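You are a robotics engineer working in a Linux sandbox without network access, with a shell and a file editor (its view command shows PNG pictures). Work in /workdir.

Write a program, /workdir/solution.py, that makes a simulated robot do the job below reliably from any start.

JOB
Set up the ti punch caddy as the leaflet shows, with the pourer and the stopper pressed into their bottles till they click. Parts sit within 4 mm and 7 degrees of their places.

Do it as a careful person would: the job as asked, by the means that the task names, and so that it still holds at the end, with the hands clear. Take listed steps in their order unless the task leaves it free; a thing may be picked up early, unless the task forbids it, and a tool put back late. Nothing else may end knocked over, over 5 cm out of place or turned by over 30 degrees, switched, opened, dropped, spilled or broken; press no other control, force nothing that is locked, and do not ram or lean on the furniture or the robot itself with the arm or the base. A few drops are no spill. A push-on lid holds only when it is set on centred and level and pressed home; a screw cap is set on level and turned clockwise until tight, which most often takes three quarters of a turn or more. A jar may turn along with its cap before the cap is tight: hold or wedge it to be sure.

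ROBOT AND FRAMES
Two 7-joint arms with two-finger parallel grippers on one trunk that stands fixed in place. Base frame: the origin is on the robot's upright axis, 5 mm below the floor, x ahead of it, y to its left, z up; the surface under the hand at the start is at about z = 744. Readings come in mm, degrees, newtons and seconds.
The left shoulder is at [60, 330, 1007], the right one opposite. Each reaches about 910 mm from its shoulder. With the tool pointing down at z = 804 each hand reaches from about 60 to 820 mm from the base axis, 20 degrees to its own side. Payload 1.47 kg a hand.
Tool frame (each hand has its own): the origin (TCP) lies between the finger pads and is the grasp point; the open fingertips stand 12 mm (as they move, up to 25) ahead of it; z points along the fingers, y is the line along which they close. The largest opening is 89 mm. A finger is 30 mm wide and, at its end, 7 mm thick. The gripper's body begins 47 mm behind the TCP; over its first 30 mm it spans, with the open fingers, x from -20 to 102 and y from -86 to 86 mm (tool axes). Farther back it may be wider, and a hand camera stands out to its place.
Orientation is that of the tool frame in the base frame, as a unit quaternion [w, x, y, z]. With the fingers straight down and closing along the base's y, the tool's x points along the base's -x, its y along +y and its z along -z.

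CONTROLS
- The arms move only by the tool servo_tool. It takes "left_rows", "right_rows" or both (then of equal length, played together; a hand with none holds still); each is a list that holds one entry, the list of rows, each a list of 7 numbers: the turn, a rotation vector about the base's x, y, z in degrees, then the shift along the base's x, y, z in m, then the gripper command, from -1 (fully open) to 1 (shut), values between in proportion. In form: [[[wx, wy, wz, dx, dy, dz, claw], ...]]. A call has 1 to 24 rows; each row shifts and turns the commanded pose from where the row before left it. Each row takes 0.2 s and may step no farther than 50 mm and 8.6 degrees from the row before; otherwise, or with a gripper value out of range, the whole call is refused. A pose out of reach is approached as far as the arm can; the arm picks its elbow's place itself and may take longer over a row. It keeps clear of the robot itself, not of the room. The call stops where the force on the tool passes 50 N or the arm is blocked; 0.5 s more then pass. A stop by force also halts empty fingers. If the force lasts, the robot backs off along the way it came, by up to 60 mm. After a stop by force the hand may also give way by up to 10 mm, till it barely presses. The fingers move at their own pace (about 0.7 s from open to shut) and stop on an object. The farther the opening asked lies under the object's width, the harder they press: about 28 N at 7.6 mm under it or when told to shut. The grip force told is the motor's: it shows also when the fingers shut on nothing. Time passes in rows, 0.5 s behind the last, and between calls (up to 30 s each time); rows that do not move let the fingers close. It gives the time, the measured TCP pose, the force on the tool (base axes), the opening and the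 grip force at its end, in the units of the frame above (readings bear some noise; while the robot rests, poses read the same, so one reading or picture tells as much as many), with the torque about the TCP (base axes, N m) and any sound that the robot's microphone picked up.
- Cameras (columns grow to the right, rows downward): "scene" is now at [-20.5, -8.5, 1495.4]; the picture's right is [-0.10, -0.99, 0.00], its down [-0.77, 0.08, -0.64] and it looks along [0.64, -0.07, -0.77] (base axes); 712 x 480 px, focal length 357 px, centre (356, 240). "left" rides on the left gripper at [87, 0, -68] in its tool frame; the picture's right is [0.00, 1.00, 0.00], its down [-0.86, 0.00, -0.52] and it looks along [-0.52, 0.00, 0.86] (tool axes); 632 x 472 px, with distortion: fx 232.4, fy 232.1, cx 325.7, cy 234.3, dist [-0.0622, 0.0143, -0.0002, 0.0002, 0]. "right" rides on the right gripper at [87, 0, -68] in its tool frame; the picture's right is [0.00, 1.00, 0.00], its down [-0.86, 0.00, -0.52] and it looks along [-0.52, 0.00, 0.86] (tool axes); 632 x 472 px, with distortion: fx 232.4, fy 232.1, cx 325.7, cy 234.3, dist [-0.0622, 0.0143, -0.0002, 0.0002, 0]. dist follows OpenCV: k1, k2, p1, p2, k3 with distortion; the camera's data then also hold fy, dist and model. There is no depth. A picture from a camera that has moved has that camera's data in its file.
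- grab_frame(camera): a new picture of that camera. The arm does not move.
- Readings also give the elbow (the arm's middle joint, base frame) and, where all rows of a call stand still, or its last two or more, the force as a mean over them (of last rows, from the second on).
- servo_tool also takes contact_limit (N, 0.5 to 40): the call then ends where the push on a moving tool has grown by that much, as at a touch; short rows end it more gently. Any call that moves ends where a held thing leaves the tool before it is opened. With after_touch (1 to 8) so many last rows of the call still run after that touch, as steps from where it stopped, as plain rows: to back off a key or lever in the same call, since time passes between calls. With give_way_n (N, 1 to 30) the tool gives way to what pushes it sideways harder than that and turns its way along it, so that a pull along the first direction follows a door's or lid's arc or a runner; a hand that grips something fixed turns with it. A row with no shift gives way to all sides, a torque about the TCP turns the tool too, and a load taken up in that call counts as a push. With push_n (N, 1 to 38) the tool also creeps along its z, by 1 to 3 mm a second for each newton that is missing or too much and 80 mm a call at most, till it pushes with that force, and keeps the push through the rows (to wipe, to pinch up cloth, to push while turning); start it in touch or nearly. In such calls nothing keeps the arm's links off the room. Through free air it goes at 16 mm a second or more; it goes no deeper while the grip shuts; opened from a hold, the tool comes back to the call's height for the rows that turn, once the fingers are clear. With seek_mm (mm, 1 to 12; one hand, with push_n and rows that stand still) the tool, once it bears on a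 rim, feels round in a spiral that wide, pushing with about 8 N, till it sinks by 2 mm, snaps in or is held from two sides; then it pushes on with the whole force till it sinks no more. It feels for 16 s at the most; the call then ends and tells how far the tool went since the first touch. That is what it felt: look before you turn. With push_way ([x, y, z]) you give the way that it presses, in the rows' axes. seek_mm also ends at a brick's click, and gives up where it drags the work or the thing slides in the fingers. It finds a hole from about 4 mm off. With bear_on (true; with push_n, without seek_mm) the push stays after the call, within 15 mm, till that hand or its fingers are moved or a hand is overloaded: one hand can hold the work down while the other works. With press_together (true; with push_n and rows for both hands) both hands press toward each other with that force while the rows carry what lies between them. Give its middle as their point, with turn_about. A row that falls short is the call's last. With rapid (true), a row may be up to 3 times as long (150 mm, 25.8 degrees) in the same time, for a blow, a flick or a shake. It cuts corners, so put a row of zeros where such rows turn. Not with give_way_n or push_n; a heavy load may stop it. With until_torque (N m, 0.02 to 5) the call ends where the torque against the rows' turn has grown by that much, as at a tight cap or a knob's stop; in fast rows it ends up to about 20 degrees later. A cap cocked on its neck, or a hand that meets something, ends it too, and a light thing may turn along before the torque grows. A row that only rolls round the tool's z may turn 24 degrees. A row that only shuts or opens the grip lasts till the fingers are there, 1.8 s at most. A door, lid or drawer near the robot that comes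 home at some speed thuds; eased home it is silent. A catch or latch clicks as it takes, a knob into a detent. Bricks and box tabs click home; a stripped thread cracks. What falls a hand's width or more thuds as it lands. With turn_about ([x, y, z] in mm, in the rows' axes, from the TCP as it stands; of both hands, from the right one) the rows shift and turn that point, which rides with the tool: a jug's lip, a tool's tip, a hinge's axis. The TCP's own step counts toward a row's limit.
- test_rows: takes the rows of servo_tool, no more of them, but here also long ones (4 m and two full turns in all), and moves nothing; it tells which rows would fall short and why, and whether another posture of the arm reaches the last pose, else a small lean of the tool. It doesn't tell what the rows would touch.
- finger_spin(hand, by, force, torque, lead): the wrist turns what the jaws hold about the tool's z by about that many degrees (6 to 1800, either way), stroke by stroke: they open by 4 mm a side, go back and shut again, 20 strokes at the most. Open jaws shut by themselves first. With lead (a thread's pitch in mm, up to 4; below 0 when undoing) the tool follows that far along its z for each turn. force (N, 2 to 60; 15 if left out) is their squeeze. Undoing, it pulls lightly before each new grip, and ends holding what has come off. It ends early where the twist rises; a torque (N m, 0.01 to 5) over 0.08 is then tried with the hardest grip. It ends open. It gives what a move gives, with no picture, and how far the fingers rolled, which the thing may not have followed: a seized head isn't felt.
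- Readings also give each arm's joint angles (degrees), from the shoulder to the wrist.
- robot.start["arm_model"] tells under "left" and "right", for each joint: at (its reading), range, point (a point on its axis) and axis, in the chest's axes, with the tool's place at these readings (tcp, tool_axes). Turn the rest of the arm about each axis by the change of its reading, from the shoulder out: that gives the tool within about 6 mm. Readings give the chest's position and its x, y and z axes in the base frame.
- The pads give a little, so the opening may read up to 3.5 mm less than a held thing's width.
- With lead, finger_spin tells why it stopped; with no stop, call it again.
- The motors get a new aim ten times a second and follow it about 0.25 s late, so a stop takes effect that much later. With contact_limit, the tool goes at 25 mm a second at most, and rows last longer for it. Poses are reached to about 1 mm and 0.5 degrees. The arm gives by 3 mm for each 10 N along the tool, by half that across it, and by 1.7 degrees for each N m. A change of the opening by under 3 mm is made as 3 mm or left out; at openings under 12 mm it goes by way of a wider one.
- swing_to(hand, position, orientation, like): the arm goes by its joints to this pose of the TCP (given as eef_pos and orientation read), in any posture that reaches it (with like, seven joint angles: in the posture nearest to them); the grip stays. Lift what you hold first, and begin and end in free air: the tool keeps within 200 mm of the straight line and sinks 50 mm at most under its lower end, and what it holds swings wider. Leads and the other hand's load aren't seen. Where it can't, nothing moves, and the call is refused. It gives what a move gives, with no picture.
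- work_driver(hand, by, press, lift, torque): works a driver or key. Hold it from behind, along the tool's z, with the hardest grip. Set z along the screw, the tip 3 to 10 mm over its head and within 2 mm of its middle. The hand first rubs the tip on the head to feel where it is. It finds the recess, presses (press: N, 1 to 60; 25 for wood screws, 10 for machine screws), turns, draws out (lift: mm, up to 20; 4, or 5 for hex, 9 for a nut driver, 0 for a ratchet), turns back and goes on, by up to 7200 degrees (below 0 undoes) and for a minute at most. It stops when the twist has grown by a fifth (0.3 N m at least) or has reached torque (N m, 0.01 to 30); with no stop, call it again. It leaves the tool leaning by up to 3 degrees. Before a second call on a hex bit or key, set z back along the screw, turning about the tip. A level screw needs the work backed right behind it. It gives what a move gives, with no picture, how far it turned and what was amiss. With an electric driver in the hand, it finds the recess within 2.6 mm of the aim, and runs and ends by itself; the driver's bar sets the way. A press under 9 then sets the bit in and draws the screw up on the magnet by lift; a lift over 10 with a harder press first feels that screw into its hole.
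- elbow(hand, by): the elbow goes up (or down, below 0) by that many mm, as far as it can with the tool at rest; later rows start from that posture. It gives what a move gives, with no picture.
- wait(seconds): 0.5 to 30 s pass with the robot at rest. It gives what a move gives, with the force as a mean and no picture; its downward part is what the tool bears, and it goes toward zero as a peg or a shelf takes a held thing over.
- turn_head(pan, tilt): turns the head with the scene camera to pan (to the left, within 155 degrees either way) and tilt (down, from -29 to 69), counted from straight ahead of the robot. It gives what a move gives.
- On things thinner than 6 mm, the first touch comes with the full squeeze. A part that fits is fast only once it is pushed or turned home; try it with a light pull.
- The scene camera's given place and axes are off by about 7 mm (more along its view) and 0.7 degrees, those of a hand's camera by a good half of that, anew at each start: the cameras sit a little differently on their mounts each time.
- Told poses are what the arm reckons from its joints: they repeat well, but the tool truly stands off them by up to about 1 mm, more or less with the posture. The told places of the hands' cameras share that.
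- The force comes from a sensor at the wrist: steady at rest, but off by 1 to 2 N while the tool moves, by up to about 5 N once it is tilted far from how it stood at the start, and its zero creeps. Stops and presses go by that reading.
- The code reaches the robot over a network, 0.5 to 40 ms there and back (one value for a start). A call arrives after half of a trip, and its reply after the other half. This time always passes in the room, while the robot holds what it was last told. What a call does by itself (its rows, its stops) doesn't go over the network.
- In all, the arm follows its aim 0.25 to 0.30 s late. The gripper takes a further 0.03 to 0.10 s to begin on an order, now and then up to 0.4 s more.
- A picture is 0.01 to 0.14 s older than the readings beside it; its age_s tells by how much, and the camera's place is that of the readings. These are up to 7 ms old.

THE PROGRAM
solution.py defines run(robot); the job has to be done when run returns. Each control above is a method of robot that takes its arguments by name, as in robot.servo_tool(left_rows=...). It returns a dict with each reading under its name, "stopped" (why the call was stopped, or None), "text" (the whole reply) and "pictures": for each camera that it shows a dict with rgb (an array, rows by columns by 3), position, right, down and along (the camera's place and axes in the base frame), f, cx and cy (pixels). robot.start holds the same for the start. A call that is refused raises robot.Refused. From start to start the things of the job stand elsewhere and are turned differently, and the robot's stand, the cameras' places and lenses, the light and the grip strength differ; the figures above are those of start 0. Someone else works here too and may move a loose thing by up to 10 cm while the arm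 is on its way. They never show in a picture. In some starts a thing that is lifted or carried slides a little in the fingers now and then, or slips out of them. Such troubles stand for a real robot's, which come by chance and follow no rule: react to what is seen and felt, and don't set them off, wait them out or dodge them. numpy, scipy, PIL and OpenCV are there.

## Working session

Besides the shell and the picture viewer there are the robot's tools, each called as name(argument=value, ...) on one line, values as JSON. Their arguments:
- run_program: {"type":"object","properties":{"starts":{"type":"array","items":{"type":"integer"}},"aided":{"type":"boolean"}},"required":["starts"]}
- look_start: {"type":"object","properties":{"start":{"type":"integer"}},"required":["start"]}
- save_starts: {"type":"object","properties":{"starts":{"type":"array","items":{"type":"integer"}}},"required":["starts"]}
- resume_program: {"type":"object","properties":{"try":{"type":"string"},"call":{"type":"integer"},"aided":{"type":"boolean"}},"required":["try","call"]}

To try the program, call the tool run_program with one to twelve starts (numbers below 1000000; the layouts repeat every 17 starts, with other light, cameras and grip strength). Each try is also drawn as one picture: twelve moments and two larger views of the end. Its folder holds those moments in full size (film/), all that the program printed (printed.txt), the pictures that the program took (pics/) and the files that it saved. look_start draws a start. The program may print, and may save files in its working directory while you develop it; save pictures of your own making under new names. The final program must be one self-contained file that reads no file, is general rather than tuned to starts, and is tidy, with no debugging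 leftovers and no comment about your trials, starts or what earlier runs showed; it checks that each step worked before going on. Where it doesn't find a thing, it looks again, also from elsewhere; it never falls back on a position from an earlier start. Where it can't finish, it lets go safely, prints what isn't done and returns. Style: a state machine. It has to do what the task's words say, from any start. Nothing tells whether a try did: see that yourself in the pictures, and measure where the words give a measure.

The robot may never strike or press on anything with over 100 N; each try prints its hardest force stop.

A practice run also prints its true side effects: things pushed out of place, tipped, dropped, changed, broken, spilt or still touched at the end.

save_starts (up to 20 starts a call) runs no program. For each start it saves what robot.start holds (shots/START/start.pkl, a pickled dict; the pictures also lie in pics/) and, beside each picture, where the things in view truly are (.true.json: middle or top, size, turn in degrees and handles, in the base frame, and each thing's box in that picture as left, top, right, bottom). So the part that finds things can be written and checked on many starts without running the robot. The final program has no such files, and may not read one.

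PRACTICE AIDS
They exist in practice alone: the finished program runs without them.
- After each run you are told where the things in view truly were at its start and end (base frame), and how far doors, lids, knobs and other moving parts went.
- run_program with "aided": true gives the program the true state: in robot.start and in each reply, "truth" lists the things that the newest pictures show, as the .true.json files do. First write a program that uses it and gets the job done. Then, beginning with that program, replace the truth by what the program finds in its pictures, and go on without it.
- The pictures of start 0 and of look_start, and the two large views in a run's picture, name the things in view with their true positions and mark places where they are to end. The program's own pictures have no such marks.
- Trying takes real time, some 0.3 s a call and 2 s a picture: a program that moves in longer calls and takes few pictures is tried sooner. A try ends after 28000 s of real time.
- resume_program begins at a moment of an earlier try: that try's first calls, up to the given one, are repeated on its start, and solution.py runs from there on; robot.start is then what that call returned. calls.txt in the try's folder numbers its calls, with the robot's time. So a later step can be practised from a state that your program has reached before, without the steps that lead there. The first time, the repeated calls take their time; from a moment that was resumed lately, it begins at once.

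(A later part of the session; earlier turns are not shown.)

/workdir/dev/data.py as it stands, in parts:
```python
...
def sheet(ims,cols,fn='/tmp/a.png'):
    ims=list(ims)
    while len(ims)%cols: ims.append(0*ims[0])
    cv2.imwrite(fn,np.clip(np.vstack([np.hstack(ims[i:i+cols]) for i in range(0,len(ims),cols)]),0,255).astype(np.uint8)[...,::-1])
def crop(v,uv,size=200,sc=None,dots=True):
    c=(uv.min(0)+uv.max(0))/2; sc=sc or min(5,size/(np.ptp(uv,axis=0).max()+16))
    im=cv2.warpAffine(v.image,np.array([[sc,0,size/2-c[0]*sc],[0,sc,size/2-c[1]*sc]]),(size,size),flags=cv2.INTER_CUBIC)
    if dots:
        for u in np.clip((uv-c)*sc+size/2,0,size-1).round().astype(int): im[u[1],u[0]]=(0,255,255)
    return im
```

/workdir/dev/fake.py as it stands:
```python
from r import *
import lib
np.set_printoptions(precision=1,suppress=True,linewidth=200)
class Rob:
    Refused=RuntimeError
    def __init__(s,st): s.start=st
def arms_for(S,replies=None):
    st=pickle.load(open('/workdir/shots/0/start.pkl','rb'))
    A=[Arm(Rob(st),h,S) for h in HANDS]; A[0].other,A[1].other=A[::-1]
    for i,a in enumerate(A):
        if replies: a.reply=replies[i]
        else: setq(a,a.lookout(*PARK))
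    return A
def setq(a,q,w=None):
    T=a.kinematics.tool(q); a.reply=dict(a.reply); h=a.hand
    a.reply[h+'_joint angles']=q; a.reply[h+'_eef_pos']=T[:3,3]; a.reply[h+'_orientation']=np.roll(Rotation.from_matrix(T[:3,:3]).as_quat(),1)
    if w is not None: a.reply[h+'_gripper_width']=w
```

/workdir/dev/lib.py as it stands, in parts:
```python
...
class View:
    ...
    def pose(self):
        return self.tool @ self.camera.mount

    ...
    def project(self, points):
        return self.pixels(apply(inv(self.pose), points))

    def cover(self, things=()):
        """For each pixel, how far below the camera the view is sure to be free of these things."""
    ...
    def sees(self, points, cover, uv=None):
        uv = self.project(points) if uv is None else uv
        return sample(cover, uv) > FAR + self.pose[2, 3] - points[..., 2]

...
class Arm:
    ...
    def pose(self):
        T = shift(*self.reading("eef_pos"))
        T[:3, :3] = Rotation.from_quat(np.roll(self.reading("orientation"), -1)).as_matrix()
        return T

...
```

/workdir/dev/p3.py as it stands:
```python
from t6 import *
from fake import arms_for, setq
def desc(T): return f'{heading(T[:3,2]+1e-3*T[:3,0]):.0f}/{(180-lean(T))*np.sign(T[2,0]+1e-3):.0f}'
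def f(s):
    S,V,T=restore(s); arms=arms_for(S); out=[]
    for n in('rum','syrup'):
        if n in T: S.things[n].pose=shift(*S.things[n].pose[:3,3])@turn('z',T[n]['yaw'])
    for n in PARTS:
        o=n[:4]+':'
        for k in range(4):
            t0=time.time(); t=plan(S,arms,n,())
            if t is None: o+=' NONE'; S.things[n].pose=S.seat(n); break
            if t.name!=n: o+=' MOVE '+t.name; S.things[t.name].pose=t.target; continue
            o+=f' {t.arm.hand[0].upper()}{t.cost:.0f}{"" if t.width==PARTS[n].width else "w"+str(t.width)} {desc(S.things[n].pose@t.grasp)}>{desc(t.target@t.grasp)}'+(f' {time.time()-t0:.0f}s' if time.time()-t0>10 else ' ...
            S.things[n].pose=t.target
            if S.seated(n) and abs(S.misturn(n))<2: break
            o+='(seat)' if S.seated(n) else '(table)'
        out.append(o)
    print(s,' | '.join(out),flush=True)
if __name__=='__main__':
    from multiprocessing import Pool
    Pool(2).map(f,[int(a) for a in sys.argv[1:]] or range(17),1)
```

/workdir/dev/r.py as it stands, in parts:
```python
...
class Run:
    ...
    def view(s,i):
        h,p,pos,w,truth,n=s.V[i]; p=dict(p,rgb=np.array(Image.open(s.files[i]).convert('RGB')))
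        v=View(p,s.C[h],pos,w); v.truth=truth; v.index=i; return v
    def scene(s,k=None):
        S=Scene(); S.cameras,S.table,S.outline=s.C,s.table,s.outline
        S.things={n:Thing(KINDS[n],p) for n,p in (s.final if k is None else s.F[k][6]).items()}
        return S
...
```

View /workdir/runs/048_start533/film.png

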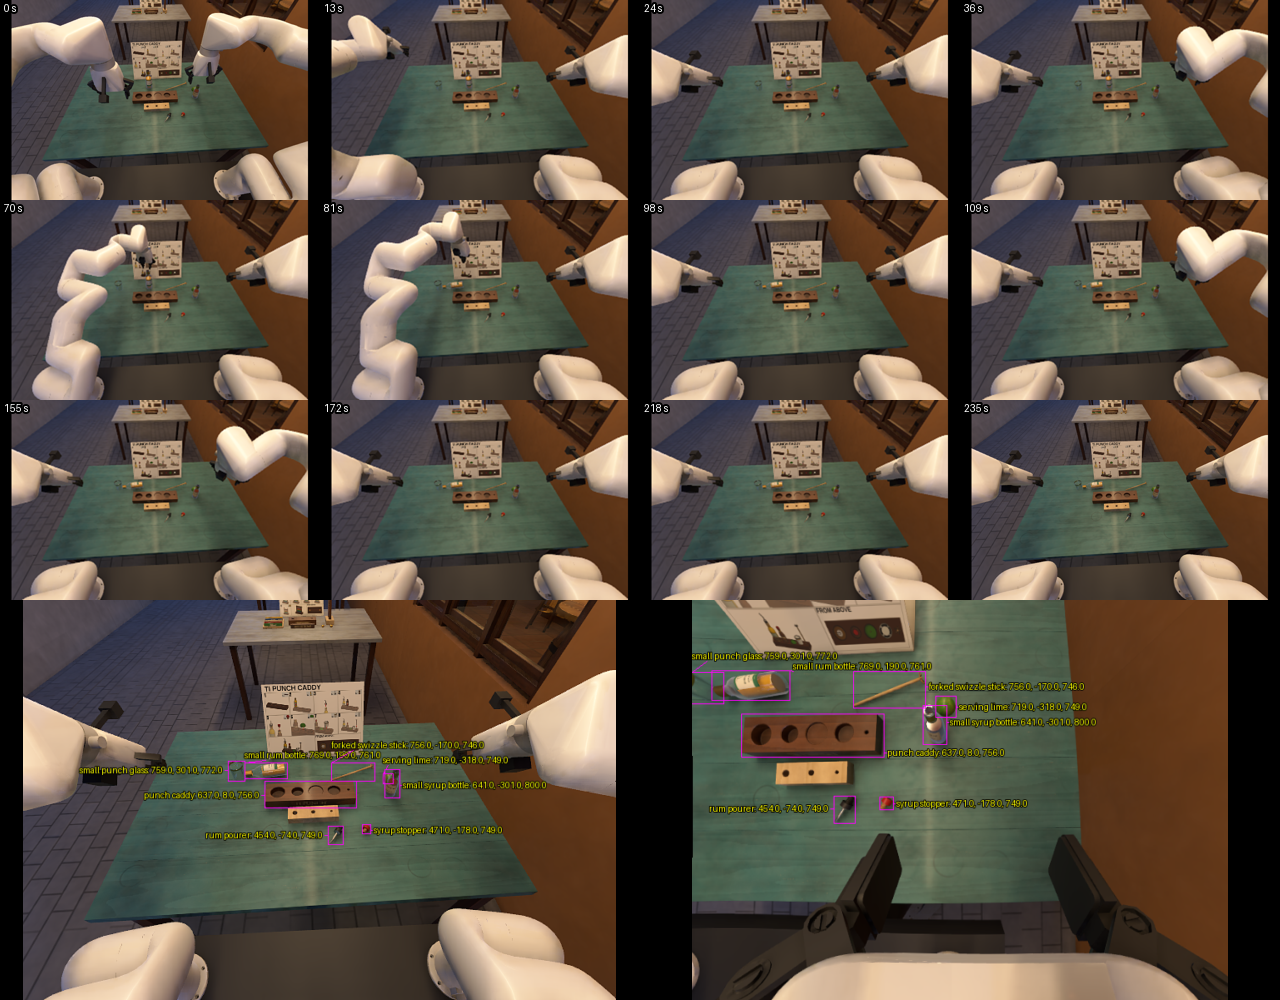

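View /workdir/runs/048_start539/film.png

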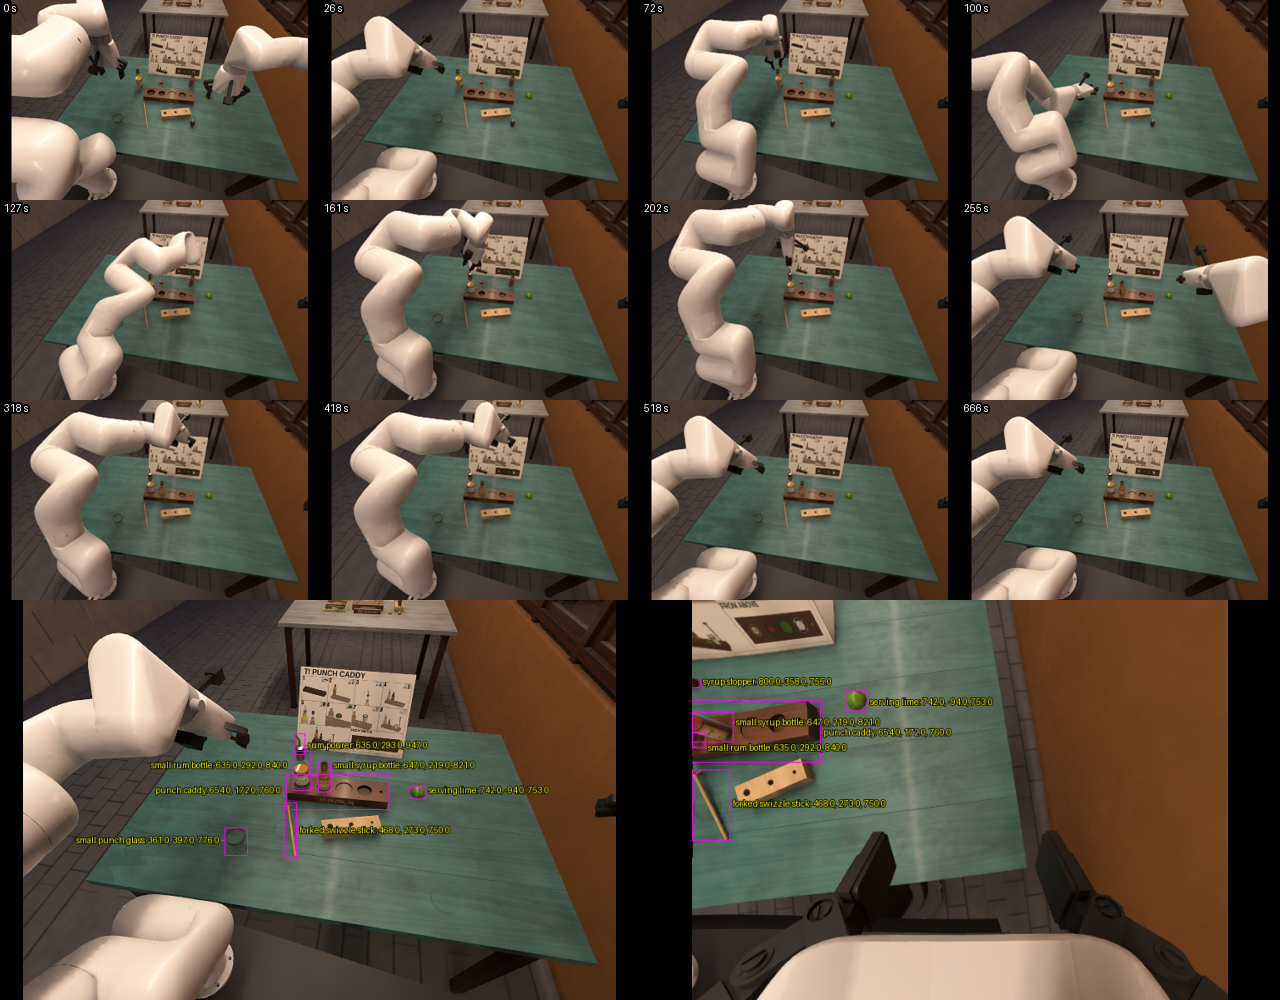

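```bash
cd /workdir && cat dev/hook.py dev/drop2.py dev/r.py dev/p11.py dev/p12.py; cat build.sh L; ls runs/048_start533 runs/048_start533/pics | head -40
```

```text
# ---- dev hooks
import pickle as _pk, time as _tm, traceback as _tb
np.set_printoptions(precision=1,suppress=True,linewidth=200)
_NAMES={'rum':'small rum bottle','syrup':'small syrup bottle','pourer':'rum pourer','stopper':'syrup stopper','lime':'serving lime','glass':'small punch glass','stick':'forked swizzle stick','caddy':'punch caddy','block':'drying block','leaflet':'leaflet'}
_CEN={'caddy':19,'block':15,'leaflet':132,'rum':85,'syrup':62.5,'lime':12,'glass':35,'stick':97,'stopper':-.5,'pourer':(-1.1,0,21.7)}
_LOG=[];_VIEWS=[];_FITS=[];_ST={'n':0,'t':0,'truth':{}}
_print=print
def _log(*a): _LOG.append(f"[{_ST['n']} {_ST['t']:.0f}s] "+' '.join(str(x) for x in a))
def print(*a): _log('PRINT',*a); _print(*a)
class _R:
    def __init__(s,r): s.r=r; s.start=r.start; s.Refused=r.Refused
    def __getattr__(s,k):
        def f(**a):
            _ST['n']+=1
            try: o=getattr(s.r,k)(**a)
            except s.Refused as e: _log('REFUSED',e,np.array(a.get('like')),np.array(a.get('position'))); raise
            _ST['t']=o.get('time',_ST['t'])
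            if k=='grab_frame':
                _ST['truth']={t['name']:t for t in o.get('truth') or []}; _ST['pic']=o['pictures'][a['camera']]; return o
            if k=='test_rows': _log('   test',o['text'][:150].replace('\n',' ')); return o
            if k=='wait' and 'heard' not in o: return o
            h=a.get('hand') or ('left' if 'left_rows' in a else 'right')
            d=np.sum(a[h+'_rows'][0],0)[3:6]*1000 if k=='servo_tool' else np.abs(np.subtract(a['like'],o[h+'_joint angles'])).max().round() if k=='swing_to' else ''
            _log('   ',k[:5],h[0],d,{x:y for x,y in a.items() if x in('contact_limit','seek_mm')} or '','p',o[h+'_eef_pos'],'f',o[h+'_ft_force'],'w',o[h+'_gripper_width'],'g',round(o[h+'_gripper_force']),o['stopped'] or '',*(f'{x}={o[x]}' for x in o if x=='heard' or 'went' in x))
            return o
        return f
def _wrap(c,n,post=None,pre=None):
    g=getattr(c,n)
    def f(s,*a,**k):
        if pre: pre(s,*a,**k)
        o=g(s,*a,**k)
        if post: post(s,o,*a,**k)
        return o
    setattr(c,n,f)
def _look(s,v):
    v.index=len(_VIEWS); v.truth=_ST['truth']; p=dict(_ST['pic']); p['rgb']=None
    _VIEWS.append((s.hand,p,s.reading('eef_pos'),s.width,v.truth,_ST['n']))
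_wrap(Arm,'look',_look)
def _err(n,P,T):
    t=T.get(_NAMES[n]); c=_CEN[n]
    if not t: return ''
    return f"TRUE-err {apply(P,np.array(c) if np.ndim(c) else c*UP)-t['centre']} yaw {wrap(heading(P[:,0])-t['yaw']):.0f} tilt {lean(P):.0f}/{t['tilt']}"
def _ref(s,o,name,pose,views,*a,**k):
    _log('  fit',len(_FITS),name,[v.index for v in views][-3:],'d',difference(pose,o[0]),f'met {o[1]:.2f} ev {s.evidence(name,o[0],views):.2f}',_err(name,o[0],views[-1].truth))
    _FITS.append((name,pose,[v.index for v in views],a,k,o,{n:t.pose for n,t in s.things.items()}))
_wrap(Scene,'refine',_ref)
_wrap(Scene,'find',lambda s,o,n,*a,**k:_log('  find',n,o,k))
_wrap(Scene,'read_label',lambda s,o,n,v:KINDS[n].label and _log('  label',n,o,f'misturn {s.misturn(n):.1f}',_err(n,s.things[n].pose,v[-1].truth)))
def _desc(T): return f'{heading(T[:3,2]+1e-3*T[:3,0]):.0f}/{(180-lean(T))*np.sign(T[2,0]+1e-3):.0f}'
for _s in State:
    if _s is not State.DONE: _wrap(Job,_s.name.lower(),pre=lambda s,_s=_s:_log(_s.name,s.name))
_wrap(Job,'plan',lambda s,o:s.transfer and _log('  plan',s.transfer.name,s.transfer.arm.hand,f'cost {s.transfer.cost:.1f} w {s.transfer.width}',_desc(s.thing.pose@s.transfer.grasp),'>',_desc(s.transfer.target@s.transfer.grasp),s.thing.pose[:3,3],s.transfer.target[:3,3]))
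def run(robot):
    job=Job(_R(robot)); t0=_tm.process_time()
    try: job.run()
    except Exception: print(_tb.format_exc())
    print(f"time {_ST['t']:.0f} calls {_ST['n']} pics {len(_VIEWS)} cpu {_tm.process_time()-t0:.0f}")
    open('log.txt','w').write('\n'.join(_LOG)+'\n')
    _pk.dump((_VIEWS,_FITS,{h:c.mount for h,c in job.scene.cameras.items()},job.scene.table,job.scene.outline,{n:t.pose for n,t in job.scene.things.items()},[a.reply for a in job.arms]),open('log.pkl','wb'))
# practice scenario: open the jaws somewhere on the way, to exercise the recovery
_DROP=dict.fromkeys(PARTS,1)
_travel=Arm.travel
def _t(s,posture,opening=None,held=None):
    if held and _DROP.get(held):
        _DROP[held]-=1; rg=np.random.default_rng()
        load=(KINDS[held].shape,inv(s.pose)@s.scene.things[held].pose)
        Q=[s.joints]+Space(s.scene,s,[held]).way_to(posture,load)
        d=np.cumsum([0]+[np.abs(b-a).max() for a,b in zip(Q,Q[1:])]); u=rg.uniform(0.02,1)*d[-1]
        for k in range(1,len(Q)):
            if d[k]<u: s.assume(Q[k])
            else: s.assume(Q[k-1]+(Q[k]-Q[k-1])*(u-d[k-1])/(d[k]-d[k-1])); break
        P=s.scene.things[held].pose=s.pose@load[1]; s.jaws(s.width+12); s.robot.wait(seconds=0.5)
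        s.move(shift(z=50)@s.pose)
        raise Trouble(f'practice {held} {P[:3,3].round()} {lean(P):.0f}')
    return _travel(s,posture,opening,held)
Arm.travel=_t
MOST_TROUBLES=24
from data import *
from PIL import Image
class Run:
    def __init__(s,tag):
        s.d=sorted(glob.glob(f'/workdir/runs/*{tag}' if '_' in tag else f'/workdir/runs/*_start{tag}'))[-1]
        s.V,s.F,s.M,s.table,s.outline,s.final,s.replies=pickle.load(open(s.d+'/log.pkl','rb'))
        s.files=[f for f in sorted(glob.glob(s.d+'/pics/*.png'),key=lambda f:int(f.split('/')[-1].split('_')[0])) if '/000_' not in f and 'scene' not in f]
        s.C={h:Camera() for h in HANDS}
        for h in HANDS: s.C[h].mount=s.M[h]
    @lru_cache(24)
    def view(s,i):
        h,p,pos,w,truth,n=s.V[i]; p=dict(p,rgb=np.array(Image.open(s.files[i]).convert('RGB')))
        v=View(p,s.C[h],pos,w); v.truth=truth; v.index=i; return v
    def scene(s,k=None):
        S=Scene(); S.cameras,S.table,S.outline=s.C,s.table,s.outline
        S.things={n:Thing(KINDS[n],p) for n,p in (s.final if k is None else s.F[k][6]).items()}
        return S
    def crops(s,k,size=260,last=3,pose=None):
        name,p0,vi,a,kw,res,_=s.F[k]; S=s.scene(k); out=[]; P=res[0] if pose is None else pose
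        for i in vi[-last:]:
            v=s.view(i); e=(KINDS[name].look or KINDS[name].shape).edges(apply(inv(P),v.pose[:3,3])); W=apply(P,e[:,:3])
            ok=v.sees(W,v.cover(S.others(name))); uv=v.project(W[ok] if ok.sum()>3 else W)
            im=crop(v,uv,size,sc=min(5,size/(np.ptp(np.clip(v.project(W),0,632),axis=0).max()+30))); cv2.putText(im,f'{k} {name} v{i}',(3,14),0,.45,(255,255,255)); out.append(im)
        return out
if __name__=='__main__':
    ims=[]
    for a in sys.argv[1:]:
        tag,ks=a.split(':'); R=Run(tag)
        for k in ks.split(','): ims+=[R.view(int(k[1:])).image] if k[0]=='v' else R.crops(int(k))
    sheet(ims,min(len(ims),5 if ims[0].shape[0]<400 else 2))
from p9 import *
from r import Run
from collections import Counter
R=Run(sys.argv[1]); n=sys.argv[2]; S=R.scene(int(sys.argv[3]) if len(sys.argv)>3 else None)
arms=arms_for(S)
P=Planner(S,arms,n); print(P.pose[:3,3],apply(P.pose,150*UP),S.table,heading(P.pose[:,2]),S.things['caddy'].pose[:3,3])
G=[*P.holds(P.pose),*(P.pinches() if abs(P.pose[2,2])<.5 else())]; C=Counter(); rows=[]
for cost,g,w in G:
    T=P.pose@g
    for a in arms:
        sp=P.spaces[a]; d=np.linalg.norm(backed(T,247)[:3,3]-a.kinematics.shoulder)
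        if d>730: C['far']+=1; continue
        Q,aw=a.kinematics.postures(T)
        if not len(Q): C['noik']+=1; continue
        h=clearance(T,gripper(w+PLAY),sp.cloud,sp.table)-HAND_MARGINS; ht=clearance(T,gripper(w+PLAY),sp.cloud[:1],sp.table)-HAND_MARGINS
        rows.append((round(h.min(),1),h.argmin(),round(ht.min(),1),a.hand,round(d),round(max(sp.arm_room(Q[k]) for k in np.argsort(aw)[:40:8])),desc(T),round(np.degrees(np.arcsin(T[2,1]))),g[:3,3].round()))
print(C,len(rows))
for r in sorted(rows,key=lambda r:-r[0])[:8]: print(*r)
t=P.first_takes(True); print(len(t)); a=P.aside(); print(a and a.target[:3,3])
from p8 import draw,sheet
from r import Run
import sys,cv2
sheet([cv2.resize(draw(Run(a.split(':')[0]).scene(int(a.split(':')[1])),a),None,fx=1.7,fy=1.7) for a in sys.argv[1:]],2)
#!/bin/bash
cd /workdir
cat src/*.py | python3 -c "import sys; print(sys.stdin.read().rstrip())" > dev/lib.py
if [ -n "$1" ]; then (cat dev/lib.py; echo; echo; cat "$@") > solution.py; fi
#!/bin/bash
# L start from-regex [lines]
f=$(ls -d runs/*_start$1 | tail -1)/log.txt
sed -n "/$2/,\$p" $f | sed -e 's/stopped in row [0-9]* ([a-z]* hand): the force on the tool changed by as much as was asked.*got/TOUCH/' -e 's/; the commanded pose is now the measured one//' -e 's/stopped in row [0-9]* ([a-z]* hand)://' -e "s/{'contact_limit': \(.*\)}/c\1/" -e 's/  */ /g' -e 's/,//g' -e 's/TRUE-err/E/' | head -${3:-60}
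runs/048_start533:
calls.txt
film
film.png
pics
printed.txt
solution.py

runs/048_start533/pics:
000_left.json
000_left.png
000_right.json
000_right.png
000_scene.json
000_scene.png
009_left.json
009_left.png
012_left.json
012_left.png
016_left.json
016_left.png
019_left.json
019_left.png
023_left.json
023_left.png
026_right.json
026_right.png
030_right.json
030_right.png
033_right.json
033_right.png
037_right.json
037_right.png
040_right.json
040_right.png
047_left.json
047_left.png
054_left.json
054_left.png
062_left.json
```

```bash
cd /workdir && ls dev shots | head -150 | tr '\n' ' '; echo; cat dev/p9.py dev/p8.py dev/data.py dev/sub.py
```

```text
dev: base0.py base1.py behind.py c1.py c2.py c3.py c4.py c5.py data.py drop.py drop2.py e1.py e2.py e3.py e4.py e5.py e6.py e7.py fake.py g1.py g2.py g3.py gl1.py gl2.py gl3.py gl4.py gl5.py gl6.py gl7.py h1.py h2.py hook.py i1.py i2.py i3.py i4.py kin.py l1.py l2.py l3.py l4.py l5.py l6.py l7.py l8.py lay.py lb1.py lb2.py lib.py limelog.sh limex.py m1.py m2.py m3.py m4.py m5.py m6.py m7.py mem.py metro.py metro_fn.py mkresume.py mounts.pkl p1.py p10.py p11.py p12.py p13.py p2.py p3.py p4.py p5.py p6.py p7.py p8.py p9.py q1.py q2.py q3.py r.py s1.py s2.py s3.py s4.py s5.py s9.py st.py sub.py sv.py t1.py t2.py t3.py t4.py t5.py t6.py t7.py t8.py tr.py x1.py x2.py x6.npy x6b.npy  shots: 0 1 10 101 11 118 12 13 137 14 15 152 154 16 169 17 171 18 188 2 205 222 23 239 256 273 290 3 33 340 342 343 344 345 346 347 348 349 35 350 351 352 353 354 355 
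from p8 import *
from fake import arms_for, setq
from p3 import desc
from types import SimpleNamespace as NS
def synth(i):
    rg=np.random.default_rng(i); S=base(i%17)
    if rg.random()<.5:
        S.outline=(S.outline*(1,-1))[::-1]
        for n,t in S.things.items():
            h=heading(t.pose[:,0]); t.pose=t.pose.copy(); t.pose[1,3]*=-1
            if n not in PARTS: t.pose=spun(t.pose,180-2*h)
    mid=lambda n:apply(S.things[n].pose,KINDS[n].shape.cloud)[:,:2]
    cen={n:(mid(n).max(0)+mid(n).min(0))/2 for n in PARTS}; old={n:S.things.pop(n) for n in PARTS}
    spots=rg.permutation(list(cen.values())); xmax=spots[:,0].max()
    for n,spot in sorted(zip(PARTS,spots),key=lambda a:a[0]!='stick'):
        need=2 if rg.random()<.3 and n in('stick','pourer','stopper') else 20
        for k in range(999):
            p=spot+rg.normal(size=2)*(15+k/2)
            P=shift(*p,0)@turn('z',rg.uniform(0,360))@shift(*-cen[n],0)@old[n].pose
            c=apply(P,KINDS[n].shape.cloud)[:,:2]
            if p[0]<=xmax and S.room(c,n).min()>need and S.inset(c).min()>30 and not S.ledge(c).any(): break
        S.things[n]=Thing(KINDS[n],P)
    return S
def play(S,upto=None,verbose=False):
    arms=arms_for(S); out=[]; bad=False; moves=0
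    for n in PARTS:
        if n==upto: return arms
        o=n[:4]+':'
        for k in range(6):
            t=(n=='rum' and not S.seated(n) and k<3 and fetching(S,arms,())) or next_transfer(S,arms,n,())
            if t is None:
                o+=' NONE'+(f'(turn {S.misturn(n):.0f})' if S.seated(n) else ''); bad=True; S.things[n].pose=S.seat(n); break
            moves+=1
            if t.name!=n: o+=' MOVE '+t.name; S.things[t.name].pose=t.target; continue
            o+=f' {t.arm.hand[0].upper()}{t.cost:.0f}'
            S.things[n].pose=t.target
            if S.seated(n) and abs(S.misturn(n))<2: break
            o+='s' if S.seated(n) else 't'
        else: o+=' LOOP'; bad=True
        try:
            V=[NS(pose=shift(z=200)@S.things[n].pose)]
            for k in range(SIGHTS[n][-1]):
                a,q=viewpoint(S,arms,arms[0],n,V); V.append(NS(pose=a.kinematics.tool(q)@S.cameras[a.hand].mount))
            if PARTS[n].cap: pressing(S,arms,n)
        except Trouble as e: o+=f' [{e}]'; bad=True
        out.append(o)
    return bad,moves,' | '.join(out)
def f(i):
    t0=time.time(); bad,moves,o=play(synth(i))
    print('BAD' if bad else 'ok ',i,f'L{i%17} {moves} moves {time.time()-t0:.0f}s',o,flush=True)
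if __name__=='__main__':
    from multiprocessing import Pool
    a=[int(x) for x in sys.argv[1:]]
    Pool(2).map(f,range(-a[0],a[1]) if a[0]<=0 else a,1)
from t6 import *
def base(s):
    S=Scene(); P,S.table,S.outline,M=pickle.load(open(f'/tmp/S{s}.pkl','rb'))
    S.things={n:Thing(KINDS[n],p) for n,p in P.items()}
    for h in HANDS: S.cameras[h].mount=M[h]
    return S
def draw(S,title):
    im=np.full((230,300,3),255,np.uint8); f=lambda p:np.c_[150-p[:,1]/5.2,230-p[:,0]/5.2].astype(np.int32)
    cv2.polylines(im,[f(S.outline)],True,(0,150,150))
    col=dict(caddy=(150,80,40),leaflet=(160,160,160),block=(220,190,120),rum=(255,140,0),syrup=(200,0,200),lime=(0,200,0),glass=(0,120,255),stick=(100,100,0),pourer=(0,0,0),stopper=(255,0,0))
    for n,t in S.things.items(): cv2.fillPoly(im,[cv2.convexHull(f(apply(t.pose,t.kind.shape.cloud)))],col[n])
    cv2.putText(im,title,(3,222),0,.5,(0,0,0)); return im
if __name__=='__main__':
    sheet([draw(base(s),str(s)) for s in range(17)],5)
    for s in range(17):
        S=base(s); C={n:apply(t.pose,t.kind.shape.cloud)[:,:2] for n,t in S.things.items()}
        print(s,{n[:3]:int(S.room(C[n],n).min()) for n in C},np.mean([C[n].mean(0) for n in C if n in PARTS or n=='caddy'],0).round())
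from lib import *
import pickle,glob,time,sys
np.set_printoptions(precision=2,suppress=True,linewidth=190)
NAMES={'rum':'small rum bottle','syrup':'small syrup bottle','pourer':'rum pourer','stopper':'syrup stopper','lime':'serving lime','glass':'small punch glass','stick':'forked swizzle stick','caddy':'punch caddy','block':'drying block','leaflet':'leaflet'}
STARTS=list(range(17))+[33]
def load(s):
    L,T=pickle.load(open(glob.glob(f'/workdir/runs/01[12]_start{s}/log.pkl')[0],'rb'))
    C={h:Camera() for h in HANDS}
    return C,[View(p,C[h],r[h+'_eef_pos'],r[h+'_gripper_width']) for h,r,p in L],{k:T[n] for k,n in NAMES.items() if n in T}
def sheet(ims,cols,fn='/tmp/a.png'):
    ims=list(ims)
    while len(ims)%cols: ims.append(0*ims[0])
    cv2.imwrite(fn,np.clip(np.vstack([np.hstack(ims[i:i+cols]) for i in range(0,len(ims),cols)]),0,255).astype(np.uint8)[...,::-1])
def crop(v,uv,size=200,sc=None,dots=True):
    c=(uv.min(0)+uv.max(0))/2; sc=sc or min(5,size/(np.ptp(uv,axis=0).max()+16))
    im=cv2.warpAffine(v.image,np.array([[sc,0,size/2-c[0]*sc],[0,sc,size/2-c[1]*sc]]),(size,size),flags=cv2.INTER_CUBIC)
    if dots:
        for u in np.clip((uv-c)*sc+size/2,0,size-1).round().astype(int): im[u[1],u[0]]=(0,255,255)
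    return im
def sub(f,a,b):
    import glob
    f=glob.glob(f'/workdir/src/{f}*')[0] if '/' not in f else f
    s=open(f).read(); assert s.count(a)==1,(f,a,s.count(a)); open(f,'w').write(s.replace(a,b))
```

```bash
cd /workdir/dev && cat gl5.py fake.py; for s in 2 3 4 5 6 7 11 12; do echo "== $s"; grep -v '^time' ../runs/047_start$s/printed.txt | cut -c1-150; done; ls /tmp/S*.pkl | wc -l
```

```text
from r import *
np.set_printoptions(precision=2,suppress=True,linewidth=200)
R=Run('529'); S=R.scene(); K=KINDS['glass']; n=len(R.V); out=[]
c=np.array([[636,240,764.]])
for i in range(n-24,n):
    v=R.view(i)
    if v.sees(c,v.cover())[0]: out.append(crop(v,v.project(c),200,sc=2.2))
sheet(out[:12],6)
from r import *
import lib
np.set_printoptions(precision=1,suppress=True,linewidth=200)
class Rob:
    Refused=RuntimeError
    def __init__(s,st): s.start=st
def arms_for(S,replies=None):
    st=pickle.load(open('/workdir/shots/0/start.pkl','rb'))
    A=[Arm(Rob(st),h,S) for h in HANDS]; A[0].other,A[1].other=A[::-1]
    for i,a in enumerate(A):
        if replies: a.reply=replies[i]
        else: setq(a,a.lookout(*PARK))
    return A
def setq(a,q,w=None):
    T=a.kinematics.tool(q); a.reply=dict(a.reply); h=a.hand
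    a.reply[h+'_joint angles']=q; a.reply[h+'_eef_pos']=T[:3,3]; a.reply[h+'_orientation']=np.roll(Rotation.from_matrix(T[:3,:3]).as_quat(),1)
    if w is not None: a.reply[h+'_gripper_width']=w
== 2
carry: practice rum [759. 399. 828.] 1
carry: practice pourer [764. 295. 958.] 37
plan: no way found to set the pourer
plan: no way found to set the pourer
Not done: the pourer is not in its seat; the syrup is not in its seat; the stopper is not in its seat; the lime is not in its seat; the glass is not i
== 3
carry: practice rum [700. 195. 817.] 4
plan: no way found to set the rum
plan: no way found to set the rum
Not done: the rum is not in its seat; the pourer is not in its seat; the syrup is not in its seat; the stopper is not in its seat; the lime is not in 
== 4
carry: practice rum [619. 220. 826.] 4
carry: practice pourer [632. 222. 800.] 87
carry: practice syrup [835. -71. 826.] 0
carry: practice stopper [ 726. -112.  825.] 94
carry: practice lime [654. -27. 783.] 4
carry: the right arm did not arrive (stopped (right hand): the held thing left the tool; the commanded pose is now the measured one)
carry: practice glass [740.  61. 809.] 0
Not found: glass.
Not done: the pourer is not checked in its seat; the glass is not in its seat; the stick is not in its seat.
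== 5
carry: practice rum [829.  95. 848.] 1
carry: practice pourer [671. -67. 971.] 49
grasp: the fingers missed the pourer
lift: the syrup has left the grip
carry: practice syrup [741.  80. 846.] 2
plan: no way found to set the syrup
plan: no way found to set the syrup
Not done: the syrup is not in its seat; the stopper is not in its seat; the lime is not in its seat; the glass is not in its seat; the stick is not in
== 6
carry: practice rum [722.  81. 811.] 1
carry: practice pourer [487. -57. 820.] 81
carry: practice syrup [ 660. -257.  810.] 0
carry: practice stopper [582. -59. 835.] 63
plan: no way found to set the stopper
plan: no way found to set the stopper
Not done: the stopper is not in its seat; the lime is not in its seat; the glass is not in its seat; the stick is not in its seat.
== 7
carry: practice rum [696. 255. 825.] 0
carry: practice pourer [ 630. -136.  905.] 88
carry: practice syrup [706.  36. 808.] 3
plan: no way found to set the syrup
plan: no way found to set the syrup
Not done: the syrup is not in its seat; the stopper is not in its seat; the lime is not in its seat; the glass is not in its seat; the stick is not in
== 11
carry: practice rum [598.  78. 838.] 1
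carry: practice pourer [620.  68. 888.] 45
release: the pourer did not stay where it was laid
carry: practice syrup [ 740. -189.  786.] 0
carry: practice stopper [651. -93. 900.] 67
carry: practice lime [693. 117. 837.] 0
carry: practice glass [605.  31. 773.] 0
carry: practice stick [ 628. -226.  852.] 79
The caddy is set up.
== 12
carry: practice rum [644. 307. 811.] 1
carry: practice pourer [492.   5. 824.] 88
Not found: pourer.
Not done: the pourer is not in its seat; the syrup is not in its seat; the stopper is not in its seat; the lime is not in its seat; the glass is not i
18
```

```bash
cd /workdir/dev && cat > gl8.py <<'E'
from r import *
def best(tag,c,k=3,size=250):
    R=Run(tag); S=R.scene(); n=len(R.V); c=np.array([c],float); o=[]
    for i in range(max(n-26,0),n):
        v=R.view(i)
        if v.sees(c,v.cover())[0]: o.append((np.linalg.norm(v.pose[:3,3]-c),i))
    o=sorted(o); pick=[]
    for d,i in o:
        if all(np.linalg.norm(R.view(i).pose[:3,3]-R.view(j).pose[:3,3])>120 for j in pick): pick.append(i)
    return [crop(R.view(i),R.view(i).project(c),size,sc=1.9,dots=False) for i in pick[:k]]
if __name__=='__main__':
    out=[]
    for tag,c in [('047_start2',(917,141,15)),('047_start3',(609,143,25)),('047_start5',(661,136,30)),('047_start7',(800,71,30)),('047_start4',(761,31,45)),('047_start6',(579,-53,22)),('047_start12',(516,23,15))]:
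        out+=best(tag,np.add(c,(0,0,Run(tag).table)))
    sheet(out,6)
E
python3 gl8.py
```

```text
(no output)
```

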